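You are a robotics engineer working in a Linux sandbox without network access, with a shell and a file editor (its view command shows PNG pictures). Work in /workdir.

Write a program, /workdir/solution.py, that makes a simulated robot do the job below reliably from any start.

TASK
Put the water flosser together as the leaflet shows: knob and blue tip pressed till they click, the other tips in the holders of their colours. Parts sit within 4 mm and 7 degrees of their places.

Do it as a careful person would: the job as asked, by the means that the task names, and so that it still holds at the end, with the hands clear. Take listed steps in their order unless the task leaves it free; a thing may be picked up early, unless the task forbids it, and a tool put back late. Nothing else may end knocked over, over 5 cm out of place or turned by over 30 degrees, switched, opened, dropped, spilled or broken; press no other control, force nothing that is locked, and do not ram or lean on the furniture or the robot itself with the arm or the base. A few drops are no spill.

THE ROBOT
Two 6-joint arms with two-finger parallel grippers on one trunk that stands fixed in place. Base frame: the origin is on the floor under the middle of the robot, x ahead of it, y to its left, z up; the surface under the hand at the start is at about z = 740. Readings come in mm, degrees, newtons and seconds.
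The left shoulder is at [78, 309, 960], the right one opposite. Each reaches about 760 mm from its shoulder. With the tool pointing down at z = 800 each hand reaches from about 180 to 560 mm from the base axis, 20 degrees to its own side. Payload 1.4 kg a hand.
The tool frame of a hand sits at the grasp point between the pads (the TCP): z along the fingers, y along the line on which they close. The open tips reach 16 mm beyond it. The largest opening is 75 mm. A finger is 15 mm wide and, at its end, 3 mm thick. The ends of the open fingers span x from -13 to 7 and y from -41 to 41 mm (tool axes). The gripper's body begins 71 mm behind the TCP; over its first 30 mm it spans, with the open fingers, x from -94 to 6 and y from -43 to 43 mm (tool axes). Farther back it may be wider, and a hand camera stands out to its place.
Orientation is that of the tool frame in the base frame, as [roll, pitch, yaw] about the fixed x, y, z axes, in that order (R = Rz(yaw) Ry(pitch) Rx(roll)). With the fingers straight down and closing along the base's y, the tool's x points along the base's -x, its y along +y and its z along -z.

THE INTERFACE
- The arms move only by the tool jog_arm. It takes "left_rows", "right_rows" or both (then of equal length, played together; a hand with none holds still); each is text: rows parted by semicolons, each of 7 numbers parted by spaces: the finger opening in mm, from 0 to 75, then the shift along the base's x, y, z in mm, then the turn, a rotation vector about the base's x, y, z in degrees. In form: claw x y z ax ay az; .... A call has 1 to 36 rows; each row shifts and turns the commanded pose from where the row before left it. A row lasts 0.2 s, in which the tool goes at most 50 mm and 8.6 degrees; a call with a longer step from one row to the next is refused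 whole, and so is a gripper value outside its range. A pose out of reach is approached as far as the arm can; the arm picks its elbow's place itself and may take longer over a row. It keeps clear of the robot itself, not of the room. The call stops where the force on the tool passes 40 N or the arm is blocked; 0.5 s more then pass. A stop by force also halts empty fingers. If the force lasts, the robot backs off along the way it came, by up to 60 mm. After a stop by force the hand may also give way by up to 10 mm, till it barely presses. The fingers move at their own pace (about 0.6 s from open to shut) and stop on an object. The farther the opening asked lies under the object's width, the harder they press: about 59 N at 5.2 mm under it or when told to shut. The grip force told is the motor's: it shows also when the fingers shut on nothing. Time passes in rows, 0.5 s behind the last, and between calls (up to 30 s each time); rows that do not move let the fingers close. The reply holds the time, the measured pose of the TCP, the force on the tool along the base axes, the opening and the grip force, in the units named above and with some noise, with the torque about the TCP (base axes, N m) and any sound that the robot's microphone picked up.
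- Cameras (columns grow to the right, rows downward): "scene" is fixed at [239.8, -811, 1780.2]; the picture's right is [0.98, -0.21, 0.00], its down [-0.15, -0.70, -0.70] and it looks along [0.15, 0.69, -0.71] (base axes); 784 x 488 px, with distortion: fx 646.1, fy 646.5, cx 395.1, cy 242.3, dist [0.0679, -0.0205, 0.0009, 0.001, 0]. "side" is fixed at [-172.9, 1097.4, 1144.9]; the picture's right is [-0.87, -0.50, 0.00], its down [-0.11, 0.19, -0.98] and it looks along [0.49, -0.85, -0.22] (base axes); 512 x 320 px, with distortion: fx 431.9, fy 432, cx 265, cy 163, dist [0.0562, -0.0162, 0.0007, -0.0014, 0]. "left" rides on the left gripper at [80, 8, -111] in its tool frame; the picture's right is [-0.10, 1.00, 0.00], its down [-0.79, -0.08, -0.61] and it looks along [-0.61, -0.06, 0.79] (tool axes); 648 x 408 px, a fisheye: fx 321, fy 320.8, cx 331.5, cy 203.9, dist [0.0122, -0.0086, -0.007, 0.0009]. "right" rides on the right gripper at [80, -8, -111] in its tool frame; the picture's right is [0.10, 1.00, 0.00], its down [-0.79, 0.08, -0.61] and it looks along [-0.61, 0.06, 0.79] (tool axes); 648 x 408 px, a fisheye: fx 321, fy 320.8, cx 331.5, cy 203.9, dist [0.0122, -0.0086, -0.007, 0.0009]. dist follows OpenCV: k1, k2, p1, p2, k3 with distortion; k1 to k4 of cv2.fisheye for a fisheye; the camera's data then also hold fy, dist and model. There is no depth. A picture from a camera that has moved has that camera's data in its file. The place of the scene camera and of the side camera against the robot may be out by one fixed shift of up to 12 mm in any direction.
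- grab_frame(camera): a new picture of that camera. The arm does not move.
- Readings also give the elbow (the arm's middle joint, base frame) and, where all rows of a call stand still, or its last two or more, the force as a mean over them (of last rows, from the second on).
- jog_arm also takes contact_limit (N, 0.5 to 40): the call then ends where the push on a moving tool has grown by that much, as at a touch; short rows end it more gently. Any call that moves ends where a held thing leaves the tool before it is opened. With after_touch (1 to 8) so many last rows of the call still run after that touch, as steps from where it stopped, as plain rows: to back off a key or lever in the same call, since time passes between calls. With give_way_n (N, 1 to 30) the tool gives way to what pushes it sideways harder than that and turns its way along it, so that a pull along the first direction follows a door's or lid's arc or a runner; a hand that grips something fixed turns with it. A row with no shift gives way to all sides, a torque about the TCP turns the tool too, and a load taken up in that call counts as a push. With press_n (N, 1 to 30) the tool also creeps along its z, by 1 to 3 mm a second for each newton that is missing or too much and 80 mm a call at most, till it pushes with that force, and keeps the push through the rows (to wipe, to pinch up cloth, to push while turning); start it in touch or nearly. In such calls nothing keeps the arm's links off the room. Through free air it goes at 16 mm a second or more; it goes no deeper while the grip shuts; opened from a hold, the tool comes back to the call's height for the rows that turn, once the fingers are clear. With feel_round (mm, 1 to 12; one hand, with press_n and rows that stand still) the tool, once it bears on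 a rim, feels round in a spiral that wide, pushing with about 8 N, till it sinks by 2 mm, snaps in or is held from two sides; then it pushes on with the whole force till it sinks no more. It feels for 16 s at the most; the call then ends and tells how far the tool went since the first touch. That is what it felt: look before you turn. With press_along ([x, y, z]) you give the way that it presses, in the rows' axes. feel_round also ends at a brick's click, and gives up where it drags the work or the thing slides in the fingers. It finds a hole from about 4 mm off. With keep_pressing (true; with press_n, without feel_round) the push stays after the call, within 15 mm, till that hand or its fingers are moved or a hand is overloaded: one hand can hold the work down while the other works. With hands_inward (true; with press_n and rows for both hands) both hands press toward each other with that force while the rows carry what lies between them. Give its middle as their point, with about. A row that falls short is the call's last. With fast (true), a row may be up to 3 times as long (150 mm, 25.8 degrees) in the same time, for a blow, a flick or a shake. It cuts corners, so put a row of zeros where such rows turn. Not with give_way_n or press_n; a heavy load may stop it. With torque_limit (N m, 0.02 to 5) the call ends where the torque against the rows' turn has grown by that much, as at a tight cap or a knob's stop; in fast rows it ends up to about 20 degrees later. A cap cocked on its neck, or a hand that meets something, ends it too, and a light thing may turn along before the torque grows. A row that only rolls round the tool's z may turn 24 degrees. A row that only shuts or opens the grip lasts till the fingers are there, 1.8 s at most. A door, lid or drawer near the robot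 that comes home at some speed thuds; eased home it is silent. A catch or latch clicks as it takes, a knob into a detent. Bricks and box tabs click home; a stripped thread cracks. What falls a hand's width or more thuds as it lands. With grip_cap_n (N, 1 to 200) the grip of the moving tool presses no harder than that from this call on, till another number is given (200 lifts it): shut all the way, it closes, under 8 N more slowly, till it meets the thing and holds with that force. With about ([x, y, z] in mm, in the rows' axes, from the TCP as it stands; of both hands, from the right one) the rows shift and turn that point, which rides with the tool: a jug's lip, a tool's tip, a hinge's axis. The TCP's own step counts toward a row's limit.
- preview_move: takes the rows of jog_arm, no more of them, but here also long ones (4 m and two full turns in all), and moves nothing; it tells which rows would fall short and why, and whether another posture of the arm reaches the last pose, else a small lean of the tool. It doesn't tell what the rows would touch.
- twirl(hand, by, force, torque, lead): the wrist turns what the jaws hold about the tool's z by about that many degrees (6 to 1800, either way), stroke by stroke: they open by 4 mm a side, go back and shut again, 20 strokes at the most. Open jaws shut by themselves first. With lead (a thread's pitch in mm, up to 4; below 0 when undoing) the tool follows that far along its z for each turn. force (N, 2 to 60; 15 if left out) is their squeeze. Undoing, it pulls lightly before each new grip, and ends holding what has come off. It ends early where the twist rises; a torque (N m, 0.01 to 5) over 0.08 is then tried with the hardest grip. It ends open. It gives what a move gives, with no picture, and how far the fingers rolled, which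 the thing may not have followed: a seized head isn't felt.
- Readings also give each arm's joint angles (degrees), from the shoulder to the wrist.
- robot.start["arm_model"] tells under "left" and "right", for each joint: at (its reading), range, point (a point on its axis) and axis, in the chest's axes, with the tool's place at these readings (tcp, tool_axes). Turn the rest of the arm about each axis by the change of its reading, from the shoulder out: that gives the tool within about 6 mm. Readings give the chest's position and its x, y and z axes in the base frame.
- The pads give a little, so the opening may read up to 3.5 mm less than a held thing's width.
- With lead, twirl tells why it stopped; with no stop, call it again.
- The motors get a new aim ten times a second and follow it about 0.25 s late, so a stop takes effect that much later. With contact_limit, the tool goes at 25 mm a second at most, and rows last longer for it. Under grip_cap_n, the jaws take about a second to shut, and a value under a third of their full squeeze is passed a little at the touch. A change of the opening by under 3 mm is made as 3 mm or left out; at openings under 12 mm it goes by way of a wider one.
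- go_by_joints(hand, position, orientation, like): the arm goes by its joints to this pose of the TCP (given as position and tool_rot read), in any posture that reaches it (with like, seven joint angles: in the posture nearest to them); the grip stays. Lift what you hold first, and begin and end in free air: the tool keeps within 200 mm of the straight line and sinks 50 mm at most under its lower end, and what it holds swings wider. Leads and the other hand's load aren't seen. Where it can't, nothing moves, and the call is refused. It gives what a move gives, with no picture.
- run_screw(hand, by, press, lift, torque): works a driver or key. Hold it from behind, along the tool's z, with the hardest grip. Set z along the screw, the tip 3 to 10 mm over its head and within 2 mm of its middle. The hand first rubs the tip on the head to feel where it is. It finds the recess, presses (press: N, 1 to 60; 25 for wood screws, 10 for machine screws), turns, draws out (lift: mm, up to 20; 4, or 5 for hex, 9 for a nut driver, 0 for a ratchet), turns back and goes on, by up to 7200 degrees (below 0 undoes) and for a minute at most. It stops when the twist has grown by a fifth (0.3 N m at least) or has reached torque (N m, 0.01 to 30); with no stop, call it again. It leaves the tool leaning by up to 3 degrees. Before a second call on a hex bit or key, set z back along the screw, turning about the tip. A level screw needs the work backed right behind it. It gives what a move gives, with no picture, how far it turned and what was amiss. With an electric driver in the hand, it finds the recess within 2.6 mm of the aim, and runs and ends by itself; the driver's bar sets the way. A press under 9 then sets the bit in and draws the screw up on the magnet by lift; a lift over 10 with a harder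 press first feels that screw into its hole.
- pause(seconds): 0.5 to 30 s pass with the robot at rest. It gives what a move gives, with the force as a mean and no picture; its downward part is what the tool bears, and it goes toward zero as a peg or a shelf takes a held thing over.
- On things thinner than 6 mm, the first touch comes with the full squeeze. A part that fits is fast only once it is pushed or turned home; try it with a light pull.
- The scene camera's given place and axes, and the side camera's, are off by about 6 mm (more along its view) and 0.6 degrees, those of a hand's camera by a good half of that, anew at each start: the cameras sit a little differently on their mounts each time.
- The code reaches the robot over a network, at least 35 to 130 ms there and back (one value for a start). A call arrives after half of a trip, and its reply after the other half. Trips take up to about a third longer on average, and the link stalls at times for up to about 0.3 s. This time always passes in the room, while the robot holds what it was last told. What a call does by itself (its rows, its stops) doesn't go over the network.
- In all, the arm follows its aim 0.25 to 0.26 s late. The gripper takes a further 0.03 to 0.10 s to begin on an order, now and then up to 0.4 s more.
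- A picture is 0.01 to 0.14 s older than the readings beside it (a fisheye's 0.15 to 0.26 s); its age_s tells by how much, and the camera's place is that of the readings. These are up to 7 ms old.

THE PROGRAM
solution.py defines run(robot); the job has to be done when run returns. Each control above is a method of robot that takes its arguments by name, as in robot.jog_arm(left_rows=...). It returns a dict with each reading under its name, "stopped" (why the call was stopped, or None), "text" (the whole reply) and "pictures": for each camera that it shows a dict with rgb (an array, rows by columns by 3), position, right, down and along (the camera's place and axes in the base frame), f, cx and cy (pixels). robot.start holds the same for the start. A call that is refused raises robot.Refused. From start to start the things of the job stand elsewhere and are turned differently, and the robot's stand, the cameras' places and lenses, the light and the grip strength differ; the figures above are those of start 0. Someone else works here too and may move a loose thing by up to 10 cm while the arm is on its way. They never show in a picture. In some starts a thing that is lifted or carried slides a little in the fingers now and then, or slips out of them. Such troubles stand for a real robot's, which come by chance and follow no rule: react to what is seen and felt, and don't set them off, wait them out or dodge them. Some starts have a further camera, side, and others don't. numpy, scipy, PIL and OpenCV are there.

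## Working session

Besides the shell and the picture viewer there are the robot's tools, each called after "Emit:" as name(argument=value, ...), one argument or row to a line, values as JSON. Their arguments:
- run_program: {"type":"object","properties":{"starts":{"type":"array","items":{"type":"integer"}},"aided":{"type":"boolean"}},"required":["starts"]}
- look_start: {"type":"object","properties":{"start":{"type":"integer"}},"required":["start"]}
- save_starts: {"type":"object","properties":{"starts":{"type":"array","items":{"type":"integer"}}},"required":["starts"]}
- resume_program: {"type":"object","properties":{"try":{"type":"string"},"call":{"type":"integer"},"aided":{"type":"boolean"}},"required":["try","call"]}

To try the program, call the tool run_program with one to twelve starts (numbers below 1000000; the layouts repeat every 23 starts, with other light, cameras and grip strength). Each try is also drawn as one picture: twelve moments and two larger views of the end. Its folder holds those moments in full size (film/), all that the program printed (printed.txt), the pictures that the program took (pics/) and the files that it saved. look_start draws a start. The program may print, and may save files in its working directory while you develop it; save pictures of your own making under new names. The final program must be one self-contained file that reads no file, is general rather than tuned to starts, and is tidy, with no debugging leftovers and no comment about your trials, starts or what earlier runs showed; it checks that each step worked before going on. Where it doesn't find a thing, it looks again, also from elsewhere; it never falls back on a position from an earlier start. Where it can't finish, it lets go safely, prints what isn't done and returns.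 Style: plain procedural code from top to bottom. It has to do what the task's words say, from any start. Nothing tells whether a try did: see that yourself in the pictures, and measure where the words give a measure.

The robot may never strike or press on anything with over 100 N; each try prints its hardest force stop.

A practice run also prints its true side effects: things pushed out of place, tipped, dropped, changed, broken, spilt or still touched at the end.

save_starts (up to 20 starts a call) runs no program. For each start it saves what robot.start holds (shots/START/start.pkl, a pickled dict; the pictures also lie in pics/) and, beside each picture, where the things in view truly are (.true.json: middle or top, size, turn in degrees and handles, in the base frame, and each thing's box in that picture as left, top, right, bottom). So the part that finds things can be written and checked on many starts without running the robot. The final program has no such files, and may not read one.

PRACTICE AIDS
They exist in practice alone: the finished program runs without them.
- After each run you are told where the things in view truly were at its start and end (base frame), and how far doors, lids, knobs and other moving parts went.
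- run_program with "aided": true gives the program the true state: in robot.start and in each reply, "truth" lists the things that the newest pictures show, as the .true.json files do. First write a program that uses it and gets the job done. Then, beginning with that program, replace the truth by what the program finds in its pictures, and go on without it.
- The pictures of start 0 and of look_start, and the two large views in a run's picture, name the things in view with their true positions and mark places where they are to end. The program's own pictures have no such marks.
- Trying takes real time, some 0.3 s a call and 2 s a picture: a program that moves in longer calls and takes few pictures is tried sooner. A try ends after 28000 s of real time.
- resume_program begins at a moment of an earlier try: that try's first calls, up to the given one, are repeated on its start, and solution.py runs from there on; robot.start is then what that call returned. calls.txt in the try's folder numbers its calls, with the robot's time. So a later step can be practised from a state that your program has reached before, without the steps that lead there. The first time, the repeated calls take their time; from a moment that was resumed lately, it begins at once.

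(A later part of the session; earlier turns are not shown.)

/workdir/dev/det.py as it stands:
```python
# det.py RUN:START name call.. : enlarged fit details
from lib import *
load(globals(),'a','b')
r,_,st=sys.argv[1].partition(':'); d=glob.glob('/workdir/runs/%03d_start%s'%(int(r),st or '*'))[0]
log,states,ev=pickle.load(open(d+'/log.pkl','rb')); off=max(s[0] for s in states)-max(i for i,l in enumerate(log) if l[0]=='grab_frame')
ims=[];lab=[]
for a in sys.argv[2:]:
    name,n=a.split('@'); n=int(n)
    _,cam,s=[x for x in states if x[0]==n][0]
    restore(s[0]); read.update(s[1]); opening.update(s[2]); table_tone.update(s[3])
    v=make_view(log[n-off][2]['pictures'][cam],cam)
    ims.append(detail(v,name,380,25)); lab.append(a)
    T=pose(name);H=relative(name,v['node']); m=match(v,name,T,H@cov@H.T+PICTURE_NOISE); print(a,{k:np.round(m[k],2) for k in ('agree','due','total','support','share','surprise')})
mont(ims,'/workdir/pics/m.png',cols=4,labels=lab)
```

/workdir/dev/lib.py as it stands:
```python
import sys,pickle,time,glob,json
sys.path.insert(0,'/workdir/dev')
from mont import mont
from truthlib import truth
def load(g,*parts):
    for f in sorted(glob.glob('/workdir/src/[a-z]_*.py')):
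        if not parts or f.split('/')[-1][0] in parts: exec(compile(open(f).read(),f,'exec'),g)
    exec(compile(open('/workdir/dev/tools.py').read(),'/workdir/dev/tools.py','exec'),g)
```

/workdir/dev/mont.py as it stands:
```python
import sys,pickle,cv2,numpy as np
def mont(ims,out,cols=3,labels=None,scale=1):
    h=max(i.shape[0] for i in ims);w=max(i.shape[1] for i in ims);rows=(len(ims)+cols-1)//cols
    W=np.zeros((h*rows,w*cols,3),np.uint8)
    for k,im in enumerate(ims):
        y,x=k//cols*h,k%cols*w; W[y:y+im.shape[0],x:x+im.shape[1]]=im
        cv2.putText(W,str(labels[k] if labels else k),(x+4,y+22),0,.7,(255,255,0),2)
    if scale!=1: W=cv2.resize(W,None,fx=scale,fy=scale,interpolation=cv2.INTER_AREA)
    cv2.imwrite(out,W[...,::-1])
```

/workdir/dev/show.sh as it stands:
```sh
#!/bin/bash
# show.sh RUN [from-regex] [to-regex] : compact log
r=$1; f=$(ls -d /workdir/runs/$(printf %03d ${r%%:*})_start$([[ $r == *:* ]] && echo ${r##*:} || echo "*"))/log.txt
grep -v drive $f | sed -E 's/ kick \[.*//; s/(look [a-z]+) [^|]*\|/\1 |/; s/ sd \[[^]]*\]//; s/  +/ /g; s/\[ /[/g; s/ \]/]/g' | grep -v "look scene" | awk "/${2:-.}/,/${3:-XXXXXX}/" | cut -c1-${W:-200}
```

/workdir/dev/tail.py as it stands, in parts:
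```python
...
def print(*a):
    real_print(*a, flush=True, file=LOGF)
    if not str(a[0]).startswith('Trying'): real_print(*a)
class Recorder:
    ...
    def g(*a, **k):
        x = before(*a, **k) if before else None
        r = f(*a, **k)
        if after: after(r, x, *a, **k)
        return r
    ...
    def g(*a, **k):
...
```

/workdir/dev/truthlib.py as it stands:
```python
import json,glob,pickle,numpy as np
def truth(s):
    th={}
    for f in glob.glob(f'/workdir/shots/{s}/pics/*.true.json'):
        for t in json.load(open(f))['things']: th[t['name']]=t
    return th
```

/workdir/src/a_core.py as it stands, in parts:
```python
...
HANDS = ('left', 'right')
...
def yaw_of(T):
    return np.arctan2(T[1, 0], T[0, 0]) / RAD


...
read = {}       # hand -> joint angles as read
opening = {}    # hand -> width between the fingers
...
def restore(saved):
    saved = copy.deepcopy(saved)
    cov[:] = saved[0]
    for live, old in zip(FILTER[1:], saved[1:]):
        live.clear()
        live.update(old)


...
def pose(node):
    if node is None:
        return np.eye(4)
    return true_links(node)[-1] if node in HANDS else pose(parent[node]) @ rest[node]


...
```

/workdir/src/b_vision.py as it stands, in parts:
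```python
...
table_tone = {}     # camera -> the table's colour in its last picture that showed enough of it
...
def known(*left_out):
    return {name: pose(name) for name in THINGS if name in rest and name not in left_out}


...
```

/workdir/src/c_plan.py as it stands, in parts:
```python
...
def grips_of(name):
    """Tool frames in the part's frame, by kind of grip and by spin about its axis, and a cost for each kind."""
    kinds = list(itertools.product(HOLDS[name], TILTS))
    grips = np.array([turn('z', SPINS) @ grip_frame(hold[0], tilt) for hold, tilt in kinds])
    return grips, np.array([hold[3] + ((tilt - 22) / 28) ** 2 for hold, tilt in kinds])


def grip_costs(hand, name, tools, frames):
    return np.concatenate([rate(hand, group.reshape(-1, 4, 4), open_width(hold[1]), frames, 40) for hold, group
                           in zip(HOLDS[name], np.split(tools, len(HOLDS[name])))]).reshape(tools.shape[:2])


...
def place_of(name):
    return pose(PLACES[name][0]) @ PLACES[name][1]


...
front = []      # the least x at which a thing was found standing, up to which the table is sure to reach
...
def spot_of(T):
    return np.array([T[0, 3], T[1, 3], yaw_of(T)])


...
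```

```bash
cd /workdir; W=150 dev/show.sh 17:102 '^\[12[5-9]\]' '^\[141\]'; echo; W=150 dev/show.sh 17:104 '^\[10[0-9]\]' '^\[12[0-9]\] look'; cd dev; python det.py 17:102 lid@133 lid@140 tank@140 base@140 >/dev/null 2>&1; cp ../pics/m.png /tmp/m1.png; grep -o "^\[1[0-4][0-9]\] look" ../runs/017_start102/log.txt | tr '\n' ' '; grep -o "^\[1[01][0-9]\] look" ../runs/017_start104/log.txt | tr '\n' ' '
```

```text
[100] look left | at [0.7 -1.6 15.4] lean 4.6 | in tool [25.5 -0.2 71.3] axis [-24.7 0.4 -51.7]
[103] home [1. 0.5 2.6] calls 3 res [-0.5 0.4 -2.5]
[104] look left | at [1.9 0. 15.3] lean 4.9 | in tool [25.4 -0.2 71.4] axis [-24.4 0.4 -51.9]
[105] home [-0.1 -1.2 2.7] calls 1 res [-0.1 -0. -0.8]
[106] look left | at [1.6 -1.1 16.8] lean 5.2 | in tool [25.4 -0.2 71.5] axis [-24.2 0.4 -51.9]
[106] insert, gap 4.8
[109] look left | at [3.6 -2.3 7.6] lean 5.5 | in tool [25.4 -0.2 71.5] axis [-24.2 0.4 -51.9]
[112] press calls 3 at [5.9 -4.2 4.] F [-0.9, -1.0, 10.0] [0.12, 0.16, 0.01]
[114] claw (73.3,) 73.3 0.1
[116] look left | at [8.3 -5.4 7.3] lean 6.5
[116] == STEP tank False
[116] == TAKE tank L55/20: 2.4 
[118] look left | at [8.3 -5.4 7.3] lean 6.5
[121] look left | at [8.2 -5.4 7.3] lean 6.5
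[101] look [106] look [108] look [110] look [112] look [114] look [116] look [117] look [119] look [121] look [122] look [131] look [134] look [136] look [140] look [143] look [144] look [146] look [148] look [100] look [104] look [106] look [109] look [116] look [118] look [119] look 
```

```bash
cd /workdir; W=250 dev/show.sh 17:102 '^\[11[0-9]\]' '^\[146\]' ; echo; W=150 dev/show.sh 17:104 'TAKE tank' '^\[100\]'; cd dev; python det.py 17:102 lid@134 lid@136 lid@140 lid@146 ; cp ../pics/m.png /tmp/m1.png; python det.py 17:104 tank@106 tank@109 tank@116 tank@121; cp ../pics/m.png /tmp/m2.png;  python -c "
import cv2,numpy as np
cv2.imwrite('/workdir/pics/m.png',np.vstack([cv2.imread('/tmp/m%d.png'%i) for i in (1,2)]))"
```

```text
[110] look right | in tool [15.4 -0.4 27.] axis [-44.2 0.1 -36.4]
[111] claw (0, 200) 14.3 52.0
[112] look right | at [-32.6 -143.8 -142.8] lean 1.7 | in tool [15.5 -0.3 27.5] axis [-43.8 -0.8 -36.9]
[114] look right | at [-27.9 -142.7 -98.2] lean 3.0 | in tool [15.5 -0.4 27.6] axis [-43.5 -0.4 -37.3]
[114] == PUT lid
[116] look right | at [1.7 -1. 46.7] lean 0.8 | in tool [15.6 -0.3 27.6] axis [-43.3 -0.3 -37.5]
[119] look right | at [-4.1 -0.8 22.2] lean 1.8 | in tool [16.5 1.4 25.7] axis [-43.4 -1. -37.4]
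[122] look right | at [4.1 -0.5 19.] lean 3.7 | in tool [14.4 1.2 27.4] axis [-41.8 -0.9 -39.2]
[130] home [-3.5 0.9 -5.] calls 8 res [0.2 -0.1 -0.9]
[131] look right | at [0.7 3. 14.8] lean 3.0 | in tool [14.6 1.2 27.1] axis [-41.8 -0.9 -39.2]
[133] home [-0.1 -2.6 -0.8] calls 2 res [0.1 -0.1 0.3]
[134] look right | at [0.6 0.1 14.3] lean 2.4 | in tool [14.5 1.1 26.7] axis [-42. -0.8 -39.]
[134] insert, gap 6.3
[136] look right | at [-5.3 -2.3 0.3] lean 3.5 | in tool [16.9 0.4 26.2] axis [-43.6 -0.3 -37.1]
[136] press calls 0 at [-5.3 -2.3 0.3] F [-5.6, -1.9, 3.8] [0.0, 0.01, 0.0]
[138] claw (30.3,) 30.4 0.0
[140] look right | at [-8.6 -3.7 0.3] lean 7.0
[140] == STEP lid False
[140] == TAKE base L50/40: 1.5 (array([637.5, -12.6, -72.5]), array([520., -40., -80.]))
[143] look left | in tool [68. -56.1 183.5] axis [-36.3 -0.1 -44.4]
[146] look left | in tool [24.7 -57.3 132.2] axis [-36.3 0.1 -44.4]

[72] == TAKE tank L55/30: 2.4 
[74] look left | in tool [61.3 -3.3 199.5] axis [-28.4 0.4 -49.8]
[77] look left | in tool [27.1 -1.3 137.6] axis [-28.2 0.3 -49.9]
[79] look left | in tool [28.5 -0.9 98.9] axis [-28.7 0.1 -49.6]
[81] look left | in tool [29.4 -1.2 67.8] axis [-28.7 0.1 -49.6]
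[82] home [-0.8 -0.7 -1.5] calls 1 res [0.2 0.4 -0.3]
[83] look left | in tool [27.6 -0.1 65.9] axis [-28.4 -0. -49.7]
[84] claw (0, 25) 57.3 21.5
[85] look left | at [-63.9 -132.9 -43.3] lean 0.0 | in tool [28.2 0.1 65.9] axis [-28.6 -0.1 -49.6]
[87] look left | at [-61.4 -136.4 -1.1] lean 0.7 | in tool [28.1 0.1 66.] axis [-28.5 -0.2 -49.7]
[87] == PUT tank
[89] look left | at [0. 0.1 77.9] lean 0.3 | in tool [28. 0. 66.1] axis [-28.4 -0.1 -49.8]
[92] look left | at [7.2 -4.2 38.7] lean 3.0 | in tool [27.9 0. 66.3] axis [-28.2 -0.1 -49.9]
[95] look left | at [5.6 -4.8 15.] lean 4.2 | in tool [25.5 -0.1 71.1] axis [-25.2 0.2 -51.5]
[99] home [-3.8 3.7 3.] calls 4 res [-0.5 0. -1.4]
[100] look left | at [0.7 -1.6 15.4] lean 4.6 | in tool [25.5 -0.2 71.3] axis [-24.7 0.4 -51.7]
[116] == TAKE tank L55/20: 2.4 
[118] look left | at [8.3 -5.4 7.3] lean 6.5
[121] look left | at [8.2 -5.4 7.3] lean 6.5
[123] look left | at [8.2 -5.4 7.3] lean 6.5
[125] look left | at [8.2 -5.4 7.3] lean 6.5
[128] home [-1. -0.8 0.2] calls 3 res [0.5 -0.2 0.9]
[129] look left | at [8.2 -5.4 7.3] lean 6.5
[130] home [0.2 2.3 -0.7] calls 1 res [0.4 -0.7 0.7]
[131] look left | at [8.2 -5.4 7.3] lean 6.5
[132] claw (0, 25) 57.3 20.3
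[133] look left | at [1.1 -1.3 -0.4] lean 1.4 | in tool [30.5 0.9 73.5] axis [-24.4 -0.6 -51.8]
[135] look left | at [1.8 -1.8 37.9] lean 1.5 | in tool [30.2 0.9 74.5] axis [-24.3 -0.6 -51.9]
[135] == PUT tank
[137] look left | at [-0.6 0.7 81.2] lean 0.3 | in tool [30. 0.8 75.] axis [-24.5 -0.6 -51.8]
[140] look left | at [5.3 -3.1 32.5] lean 2.3 | in tool [30.3 0.9 74.3] axis [-24.3 -0.6 -51.9]
[143] look left | at [4.5 -2.9 19.1] lean 1.5 | in tool [30.1 0.9 74.8] axis [-24.2 -0.6 -51.9]
[144] home [-2.8 1.9 -1.1] calls 1 res [0.2 -0.2 1.2]
[145] look left | at [1.2 -1. 18.4] lean 0.8 | in tool [30.1 0.9 74.7] axis [-24.2 -0.6 -51.9]
[147] home [0.6 -0.1 -0.4] calls 2 res [0.1 0. 0.7]
[148] look left | at [1.9 -1. 18.6] lean 1.0 | in tool [30.1 0.9 74.7] axis [-24.2 -0.6 -51.9]
[148] insert, gap 6.6
[151] look left | at [1.6 -0.8 -0.9] lean 0.3 | in tool [30.1 0.9 74.7] axis [-24.2 -0.6 -51.9]
[151] press calls 0 at [1.6 -0.8 -0.9] F [-2.0, 0.2, 5.1] [0.04, 0.01, 0.01]
[153] claw (73.3,) 73.3 0.0
[155] look left | at [1.3 -0.5 -1.] lean 0.1
[155] == STEP tank True
[155] == TAKE lid L14/50: 7.0 
[157] look left | in tool [67.4 -6.4 141.9] axis [-43.8 -0. -36.9]
[160] look left | in tool [12.2 -1.8 97.5] axis [-43.8 -0.1 -37.]
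[162] look left | in tool [15.8 1.9 59.2] axis [-43.9 0.1 -36.8]
[164] look left | in tool [14.1 -1.3 26.8] axis [-44.2 0.1 -36.5]
[176] home [-0.4 -1.3 1.] calls 12 res [1.1 -0.9 3.1]
[177] look left | in tool [15.9 1.1 27.] axis [-43.7 -0.5 -37.1]
[178] claw (0, 200) 14.4 58.1
[179] look left | at [205.8 54.5 -142.5] lean 0.3 | in tool [16. 0.2 26.8] axis [-43.7 -0.4 -37.]
[181] look left | at [209.4 53.3 -93.4] lean 0.6 | in tool [16. 0.2 26.8] axis [-43.8 -0.6 -37.]
[181] == PUT lid
[183] look left | at [-3.1 0.2 72.6] lean 0.2 | in tool [16. 0.2 26.7] axis [-43.8 -0.6 -37.]
[186] look left | at [-0.3 -1.7 29.6] lean 2.4 | in tool [13.9 0.3 29.6] axis [-43. -0.6 -37.9]
[189] look left | at [0.3 -0.5 13.9] lean 1.6 | in tool [14.8 0.4 30.4] axis [-42.5 -0.6 -38.4]
[189] insert, gap 5.9
[191] look left | at [0.7 -0.3 -0.1] lean 0.5 | in tool [15.2 0.1 30.6] axis [-42.8 -0.2 -38.1]
[191] press calls 0 at [0.7 -0.3 -0.1] F [-1.9, -0.1, 4.6] [-0.03, 0.02, -0.01]
[193] claw (30.4,) 30.4 0.0
[195] look left | at [0.3 0.1 0.7] lean 1.8
[195] == STEP lid True
[195] == TAKE wand L62/30: 2.4 
[197] look left | in tool [64.1 5.1 203.] axis [-28.4 -0.3 -49.8]
[200] look left | in tool [29.8 3.3 142.5] axis [-28.3 0.1 -49.8]
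[202] look left | in tool [32.4 1.6 104.1] axis [-28.8 0.1 -49.5]
[204] look left | in tool [35.2 3.4 72.2] axis [-29. -0.3 -49.4]
[216] home [-2.5 2.5 -1.2] calls 12 res [-0.7 0.7 -3.7]
[217] look left | in tool [27. -4.9 69.7] axis [-27.9 1.7 -50.]
[218] home [2. -2.7 4.7] calls 1 res [0.7 -0.2 1.3]
[219] look left | in tool [32.3 0.1 73.3] axis [-28.4 0.6 -49.7]
[220] claw (0, 200) 28.9 58.1
[221] look left | at [157.2 140.1 -43.8] lean 1.4 | in tool [31.1 -0.3 73.6] axis [-27.7 0.3 -50.2]
[223] look left | at [156.9 139.9 -2.5] lean 1.5 | in tool [31.2 -0.2 73.1] axis [-27.7 0.2 -50.2]
[223] == PUT wand
[225] look left | at [0.1 3.5 89.2] lean 0.4 | in tool [31.1 -0.2 72.9] axis [-27.7 0.1 -50.1]
[228] look left | at [1.6 0.1 44.6] lean 2.2 | in tool [32. -0.2 71.8] axis [-28.4 0.1 -49.8]
[231] look left | at [2.2 -0.4 35.9] lean 0.8 | in tool [32. -0.1 70.4] axis [-29.1 0. -49.3]
[241] home [-0.2 -0.3 -5.9] calls 10 res [0.4 -0.2 2.1]
[242] look left | at [2.2 -1.1 32.1] lean 0.4 | in tool [31.8 -0.1 70.1] axis [-29.2 0. -49.3]
[242] insert, gap 8.1
[245] look left | at [-0.9 0. 2.8] lean 0.8 | in tool [31.8 -0.1 70.1] axis [-29.2 0. -49.3]
[248] press calls 3 at [-2.2 -1.1 1.5] F [-1.4, 0.3, 11.7] [-0.03, 0.1, 0.02]
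[250] claw (44.9,) 44.9 0.1
[252] look left | at [-1.4 0.2 0.5] lean 0.2
[252] == STEP wand True
[252] == TAKE blue L42/30: 9.6 
[254] look left | in tool [53.2 3.7 186.] axis [-27.9 -0.3 -50.]
[257] look left | in tool [22.3 0.5 123.2] axis [-28.7 -0.2 -49.6]
[259] look left | in tool [17.3 1.3 85.8] axis [-28.2 -0.5 -49.9]
[261] look left | in tool [22.8 -0.2 55.3] axis [-28.6 0.3 -49.6]
[262] claw (0, 200) 3.9 58.3
[263] look left | at [20.8 220.6 -142.4] lean 0.5 | in tool [23.8 0.1 55.6] axis [-28.5 -0.2 -49.7]
[265] look left | at [21.6 220.3 -105.6] lean 0.7 | in tool [23.5 0. 55.8] axis [-28.1 -0.1 -50.]
[265] == PUT blue
[267] look left | at [-2.3 -0.1 83.3] lean 0.5 | in tool [23.4 0. 56.1] axis [-27.8 -0.1 -50.1]
[270] look left | at [-0.9 -0.7 31.4] lean 2.2 | in tool [23.7 0.1 55.6] axis [-27.9 -0.1 -50.1]
[273] look left | at [2.3 -2.5 24.7] lean 1.8 | in tool [23.7 0.1 55.5] axis [-27.7 -0.1 -50.1]
[280] home [-1.6 2.2 -4.7] calls 7 res [-0.1 0.3 0.8]
[281] look left | at [1. 0.5 20.1] lean 1.4 | in tool [23.6 0.1 55.5] axis [-27.3 -0. -50.4]
[285] home [-0.2 -0.8 -0.1] calls 4 res [0. -0.1 0.7]
[286] look left | at [1. -0.5 20.7] lean 1.8 | in tool [23.5 0.1 55.6] axis [-27. 0. -50.6]
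[286] insert, gap 6.7
[288] look left | at [2.1 -0.9 6.3] lean 0.5 | in tool [23.4 0.1 55.6] axis [-26.8 -0. -50.6]
[292] !! jog_arm None ['heard: snap']
[292] press calls 4 at [0.7 -1.1 -1.7] F [-0.2, 0.0, 14.4] [0.05, 0.1, 0.02]
[294] claw (19.9,) 19.9 0.0
[296] look left | at [1.9 -0.7 -0.5] lean 1.8
[296] == STEP blue True
[296] == TAKE green L42/30: 6.4 
[298] look left | in tool [56.3 0.7 185.9] axis [-28.5 -0.1 -49.7]
[301] look left | in tool [21.9 1.1 126.7] axis [-28.3 -0.2 -49.8]
[303] look left | in tool [18.9 -0.8 87.6] axis [-28.4 0.1 -49.7]
[305] look left | in tool [23. -1.5 56.5] axis [-29. -0.1 -49.4]
[307] home [-0.7 -1.4 -1.5] calls 2 res [0.5 0.5 0.4]
[308] look left | in tool [23.5 0.1 54.7] axis [-29.2 -0.6 -49.3]
[309] claw (0, 200) 3.9 58.2
[310] look left | at [51.5 238.9 -39.] lean 0.1 | in tool [23.4 0.3 54.8] axis [-29.1 -0.5 -49.4]
[312] look left | at [53.2 238.8 0.1] lean 0.4 | in tool [23.2 0.1 55.] axis [-28.8 -0.2 -49.5]
[312] == PUT green
[314] look left | at [-2.6 -1.2 79.5] lean 0.3 | in tool [23. 0.1 55.2] axis [-28.5 -0.1 -49.7]
[317] look left | at [4.5 -4.2 38.] lean 2.9 | in tool [23.3 0.1 54.9] axis [-28.8 -0.1 -49.6]
[320] look left | at [3.7 -2.7 21.5] lean 1.6 | in tool [23.3 0.1 54.8] axis [-28.6 -0.1 -49.6]
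[332] home [-1.6 1.5 -1.5] calls 12 res [0.6 -1. 2.5]
[333] look left | at [3.1 -1.5 21.6] lean 1.6 | in tool [23.2 0.1 54.9] axis [-28.5 -0.1 -49.7]
[333] insert, gap 7.6
[336] look left | at [0.4 -0.1 -0.7] lean 0.4 | in tool [23.2 0.1 54.9] axis [-28.5 -0.1 -49.7]
[336] press calls 0 at [0.4 -0.1 -0.7] F [-0.5, -0.3, 5.0] [0.06, 0.06, 0.0]
[338] claw (19.9,) 19.9 0.1
[340] look left | at [0.4 0.1 -1.2] lean 0.7
[340] == STEP green True
[340] == TAKE yellow L18/50: 5.9 
[342] look left | in tool [67.2 2.8 145.3] axis [-43.7 -0.5 -37.1]
[345] look left | in tool [14.5 1.8 100.3] axis [-43.6 -0.2 -37.2]
[347] look left | in tool [18.5 -3.1 62.3] axis [-43.8 0. -37.]
[349] look left | in tool [18.6 0.4 29.7] axis [-44.1 0. -36.6]
[350] claw (0, 200) 12.5 57.6
[351] look left | at [108.4 273.8 -39.4] lean 0.1 | in tool [19.3 0.1 29.7] axis [-44.1 0. -36.5]
[353] look left | at [109.8 274.2 2.4] lean 0.6 | in tool [19.3 0.1 29.7] axis [-44.1 -0. -36.5]
[353] == PUT yellow
[355] look left | at [-3.6 4. 76.4] lean 0.6 | in tool [19.3 0.1 29.5] axis [-44.2 -0. -36.5]
[358] look left | at [7.9 -5.3 38.2] lean 3.2 | in tool [19.3 2.3 29.5] axis [-44.2 -2.7 -36.4]
[361] look left | at [5.9 -2.6 24.2] lean 1.7 | in tool [19.3 2.4 29.5] axis [-44.2 -2.7 -36.4]
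[363] home [-3.6 1.7 -4.2] calls 2 res [0.7 -0.3 2.5]
[364] look left | at [3.1 -0.6 21.6] lean 0.7 | in tool [19.3 2.4 29.5] axis [-44.2 -2.7 -36.4]
[364] insert, gap 7.6
[367] look left | at [1.7 0.9 -0.4] lean 0.4 | in tool [19.3 2.3 29.5] axis [-44.2 -2.7 -36.4]
[367] press calls 0 at [1.7 0.9 -0.4] F [0.6, 0.2, 4.8] [-0.03, 0.06, -0.01]
[369] claw (28.5,) 28.5 0.1
[371] look left | at [0.6 -0.5 -0.5] lean 0.6
[371] == STEP yellow True
[371] == TAKE pink L18/50: 6.0 
[373] look left | in tool [68.6 4.6 145.9] axis [-43.8 -0.5 -37.]
[376] look left | in tool [14.8 -0.6 100.2] axis [-43.6 0. -37.2]
[378] look left | in tool [20.9 -1.3 61.6] axis [-44. 0.4 -36.7]
[380] look left | in tool [19.3 -2.5 29.4] axis [-44. 0.3 -36.7]
[383] home [-1.4 -2.1 -0.8] calls 3 res [0.9 -0.1 1.2]
[384] look left | in tool [19.2 1.3 29.6] axis [-44. -0.4 -36.7]
[386] home [-0.7 1. -0.9] calls 2 res [0.8 0. 0.7]
[387] look left | in tool [19.4 -0.7 29.5] axis [-43.9 0.1 -36.8]
[388] claw (0, 200) 12.9 57.8
[389] look left | at [26.4 130.9 -38.9] lean 0.3 | in tool [19.4 -0.7 29.4] axis [-44. 0.1 -36.7]
[391] look left | at [28.6 131.3 1.6] lean 1.3 | in tool [18.8 0.1 29.7] axis [-43.3 -0.1 -37.6]
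[391] == PUT pink
[393] look left | at [0.1 4.1 77.3] lean 0.2 | in tool [18.6 0.1 30.] axis [-42.8 -0.1 -38.1]
[396] look left | at [7.7 -1.8 36.5] lean 3.4 | in tool [18.9 0.1 29.6] axis [-42.8 -0.1 -38.1]
[399] look left | at [3.2 -1. 20.8] lean 1.3 | in tool [18.9 0.1 29.6] axis [-42.6 -0.1 -38.3]
[399] insert, gap 6.8
[402] look left | at [0.5 -0.7 0.1] lean 0.4 | in tool [18.9 0.1 29.6] axis [-42.6 -0.1 -38.3]
[402] press calls 0 at [0.5 -0.7 0.1] F [-0.9, 0.1, 5.3] [0.0, 0.11, 0.02]
[404] claw (28.9,) 28.9 0.1
[406] look left | at [1. -0.7 -0.] lean 1.4
[406] == STEP pink True
[407] END real 754 s
lid@134 {'agree': np.int64(31), 'due': np.int64(120), 'total': np.int64(169), 'support': np.float64(0.72), 'share': np.float64(0.26), 'surprise': np.float64(3.9)}
lid@136 {'agree': np.int64(56), 'due': np.int64(132), 'total': np.int64(176), 'support': np.float64(0.75), 'share': np.float64(0.42), 'surprise': np.float64(3.27)}
lid@140 {'agree': np.int64(78), 'due': np.int64(127), 'total': np.int64(127), 'support': np.float64(0.99), 'share': np.float64(0.61), 'surprise': np.float64(1.55)}
lid@146 {'agree': np.int64(0), 'due': np.int64(0), 'total': np.int64(115), 'support': np.float64(0.0), 'share': np.float64(0.0), 'surprise': np.float64(0.0)}
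tank@106 {'agree': np.int64(123), 'due': np.int64(177), 'total': np.int64(224), 'support': np.float64(0.73), 'share': np.float64(0.69), 'surprise': np.float64(0.99)}
tank@109 {'agree': np.int64(85), 'due': np.int64(177), 'total': np.int64(226), 'support': np.float64(0.69), 'share': np.float64(0.48), 'surprise': np.float64(6.46)}
tank@116 {'agree': np.int64(55), 'due': np.int64(161), 'total': np.int64(161), 'support': np.float64(0.5), 'share': np.float64(0.34), 'surprise': np.float64(1.18)}
tank@121 {'agree': np.int64(58), 'due': np.int64(158), 'total': np.int64(158), 'support': np.float64(0.52), 'share': np.float64(0.37), 'surprise': np.float64(1.74)}
```

View /workdir/pics/m.png

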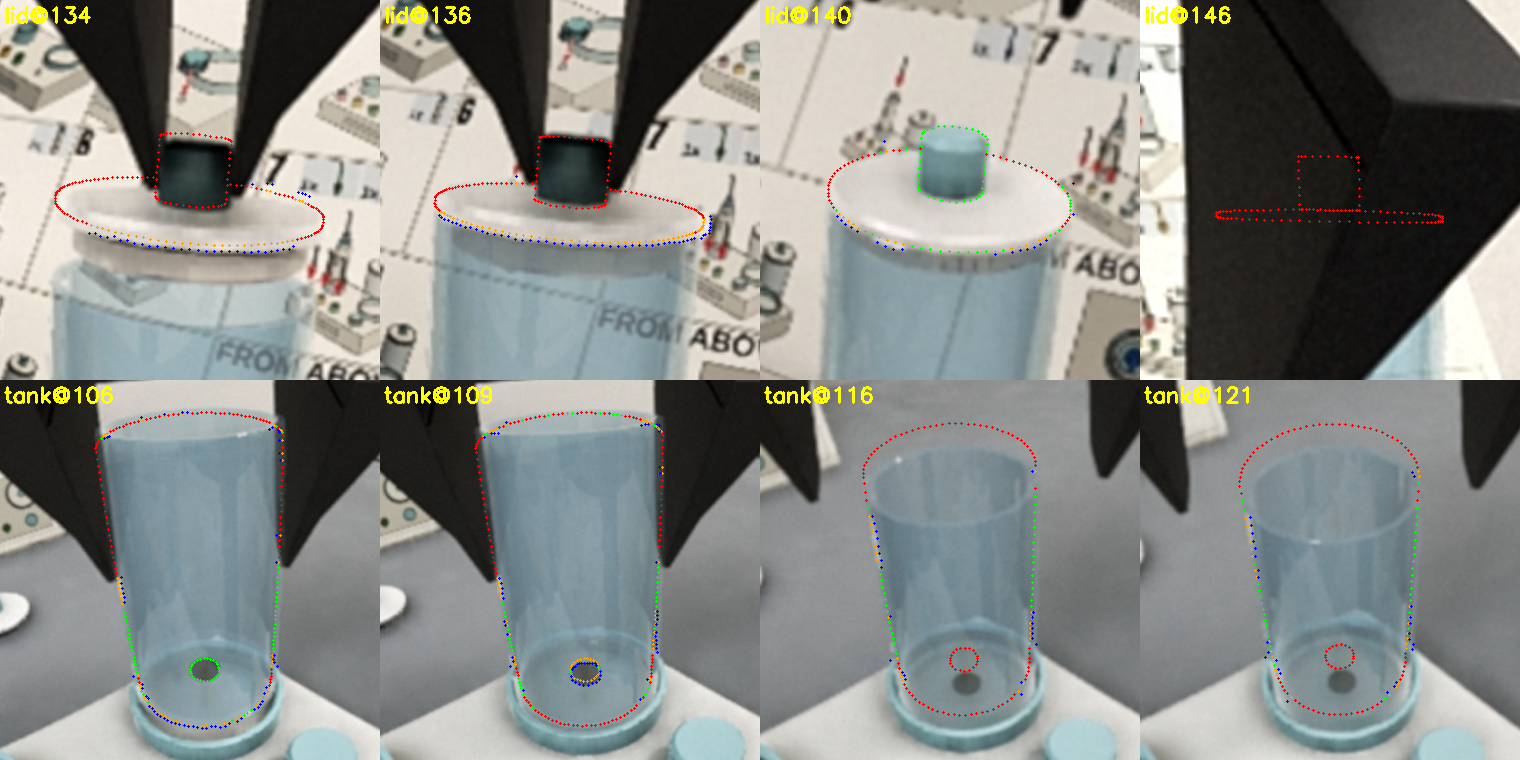

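```bash
cd /workdir/dev; cat t_drag.py; time python t_drag.py 11 8 12
```

```text
from lib import *
load(globals(),'a','b','c')
for s in map(int,sys.argv[1:]) if sys.argv[1:] else range(23):
    layout(s); t=time.time(); front[:]=[min(pose(n)[0,3] for n in THINGS)]; o='%2d %s'%(s,spot_of(pose('base')).astype(int))
    for i,n in enumerate(ORDER):
        for _ in range(6 if i<4 else 0):
            p=plan_drag(ORDER[i:])
            if not p: break
            o+=' {'+describe(p)+'>%s}'%spot_of(p['path'][-1]).astype(int); settle('base',None,p['path'][-1],[.5]*6)
        pl=describe(plan_transfer(n,pose(n),place_of(n),known())); settle(n,PLACES[n][0],PLACES[n][1],[.5]*6)
        o+='|'+pl
    print(' '.join(o.split()),'%.0fs'%(time.time()-t),flush=True)
11 [630 131 -85]|R 4/50: 6.1|L55/50: 3.2|L14/50: 5.7|L62/40: 2.6|L42/40: 6.6|L42/30: 5.5|L42/40: 6.9|L42/40: 6.8 19s
8 [ 520 23 -139] {L50/30: 1.2>[ 500 20 -119]}|L 4/20: 4.8|R55/20: 2.4|R14/30: 4.9|L82/30: 2.2|L42/30: 6.5|L42/30: 5.6|L18/15: 8.5|L42/40: 7.6 60s
12 [500 66 -39] {L50/20: 1.2>[480 80 -80]}|L 4/40: 6.0|L55/30: 2.4|L14/50: 8.4|L82/40: 2.5|L42/30: 6.4|L42/30: 6.5|L18/50: 5.5|L18/50: 5.7 36s
real	1m55.442s
user	1m54.763s
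sys	0m0.852s
```

```bash
cd /workdir/dev; cat > t_cost.py <<'E'
from lib import *
load(globals(),'a','b','c')
def state(a,n):
    r,_,st=a.partition(':'); d=glob.glob('/workdir/runs/%03d_start%s'%(int(r),st or '*'))[0]
    log,states,ev=pickle.load(open(d+'/log.pkl','rb'))
    _,cam,s=[x for x in states if x[0]==n][0]
    restore(s[0]); read.update(s[1]); opening.update(s[2]); table_tone.update(s[3]); front[:]=s[-1]
if __name__=='__main__':
  for a in sys.argv[1:]:
    run,n,name=a.split(','); state(run,int(n))
    grips,liking=grips_of(name); frames=known(); start,goal=pose(name),place_of(name)
    print(a,spot_of(pose('base')),start[:3,3],yaw_of(start),yaw_of(goal))
    for hand in HANDS:
        t=grip_costs(hand,name,start@grips,frames); g=grip_costs(hand,name,goal@grips,{**frames,name:goal}); g2=grip_costs(hand,name,goal@grips,known(name))
        print(hand,'take',t.min(1).round(1),'\n   put',g.min(1).round(1),'\n   put2',g2.min(1).round(1))
    print(liking.round(1))
E
python t_cost.py 17:104,252,blue 17:103,394,blue
```

```text
17:104,252,blue [485.11  79.97 -87.73] [526.32 352.17 746.26] 52.114339768711645 -23.54361017804871
left take [ inf  inf  7.3  6.3  inf  inf  6.7  8.8  inf 10.3  3.3  2.7  2.7  2.7  2.9  2.9  3.2  inf] 
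   put [9.8 inf inf 3.7 3.5 3.4 2.7 2.4 2.5 inf inf inf 6.1 5.3 5.2 5.6 5.6 5.8] 
   put2 [8.5 inf inf 1.  1.  1.1 1.1 1.2 1.3 inf inf inf 0.1 0.  0.  0.  0.  0. ]
right take [inf inf inf inf inf inf inf inf inf inf inf inf inf inf inf inf inf inf] 
   put [inf inf inf inf inf 2.4 2.  2.  2.1 inf inf inf inf inf inf 1.8 1.7 1.3] 
   put2 [inf inf inf inf inf 1.5 1.1 1.1 1.2 inf inf inf inf inf inf 0.  0.  0. ]
[1.7 0.6 0.2 0.  0.1 0.4 1.  1.8 2.9 3.2 2.1 1.7 1.5 1.6 1.9 2.5 3.3 4.4]
17:103,394,blue [643.57 138.04 -82.43] [420.5  327.6  746.22] 92.6489461666115 -10.74036645931525
left take [6.2 inf 7.6 6.8 inf 7.1 7.4 inf inf 3.5 2.4 2.3 2.3 2.1 2.1 3.8 inf inf] 
   put [inf inf inf inf inf 3.4 2.7 2.4 2.4 inf inf inf inf inf inf inf 5.3 5.2] 
   put2 [inf inf inf inf inf 1.  1.1 1.1 1.2 inf inf inf inf inf 0.1 0.  0.  0. ]
right take [inf inf inf inf inf inf inf inf inf inf inf inf inf inf inf inf inf inf] 
   put [inf inf inf inf inf inf inf inf inf inf inf inf inf inf inf inf inf inf] 
   put2 [inf inf inf inf inf inf inf inf inf inf inf inf inf inf inf inf inf inf]
[1.7 0.6 0.2 0.  0.1 0.4 1.  1.8 2.9 3.2 2.1 1.7 1.5 1.6 1.9 2.5 3.3 4.4]
```

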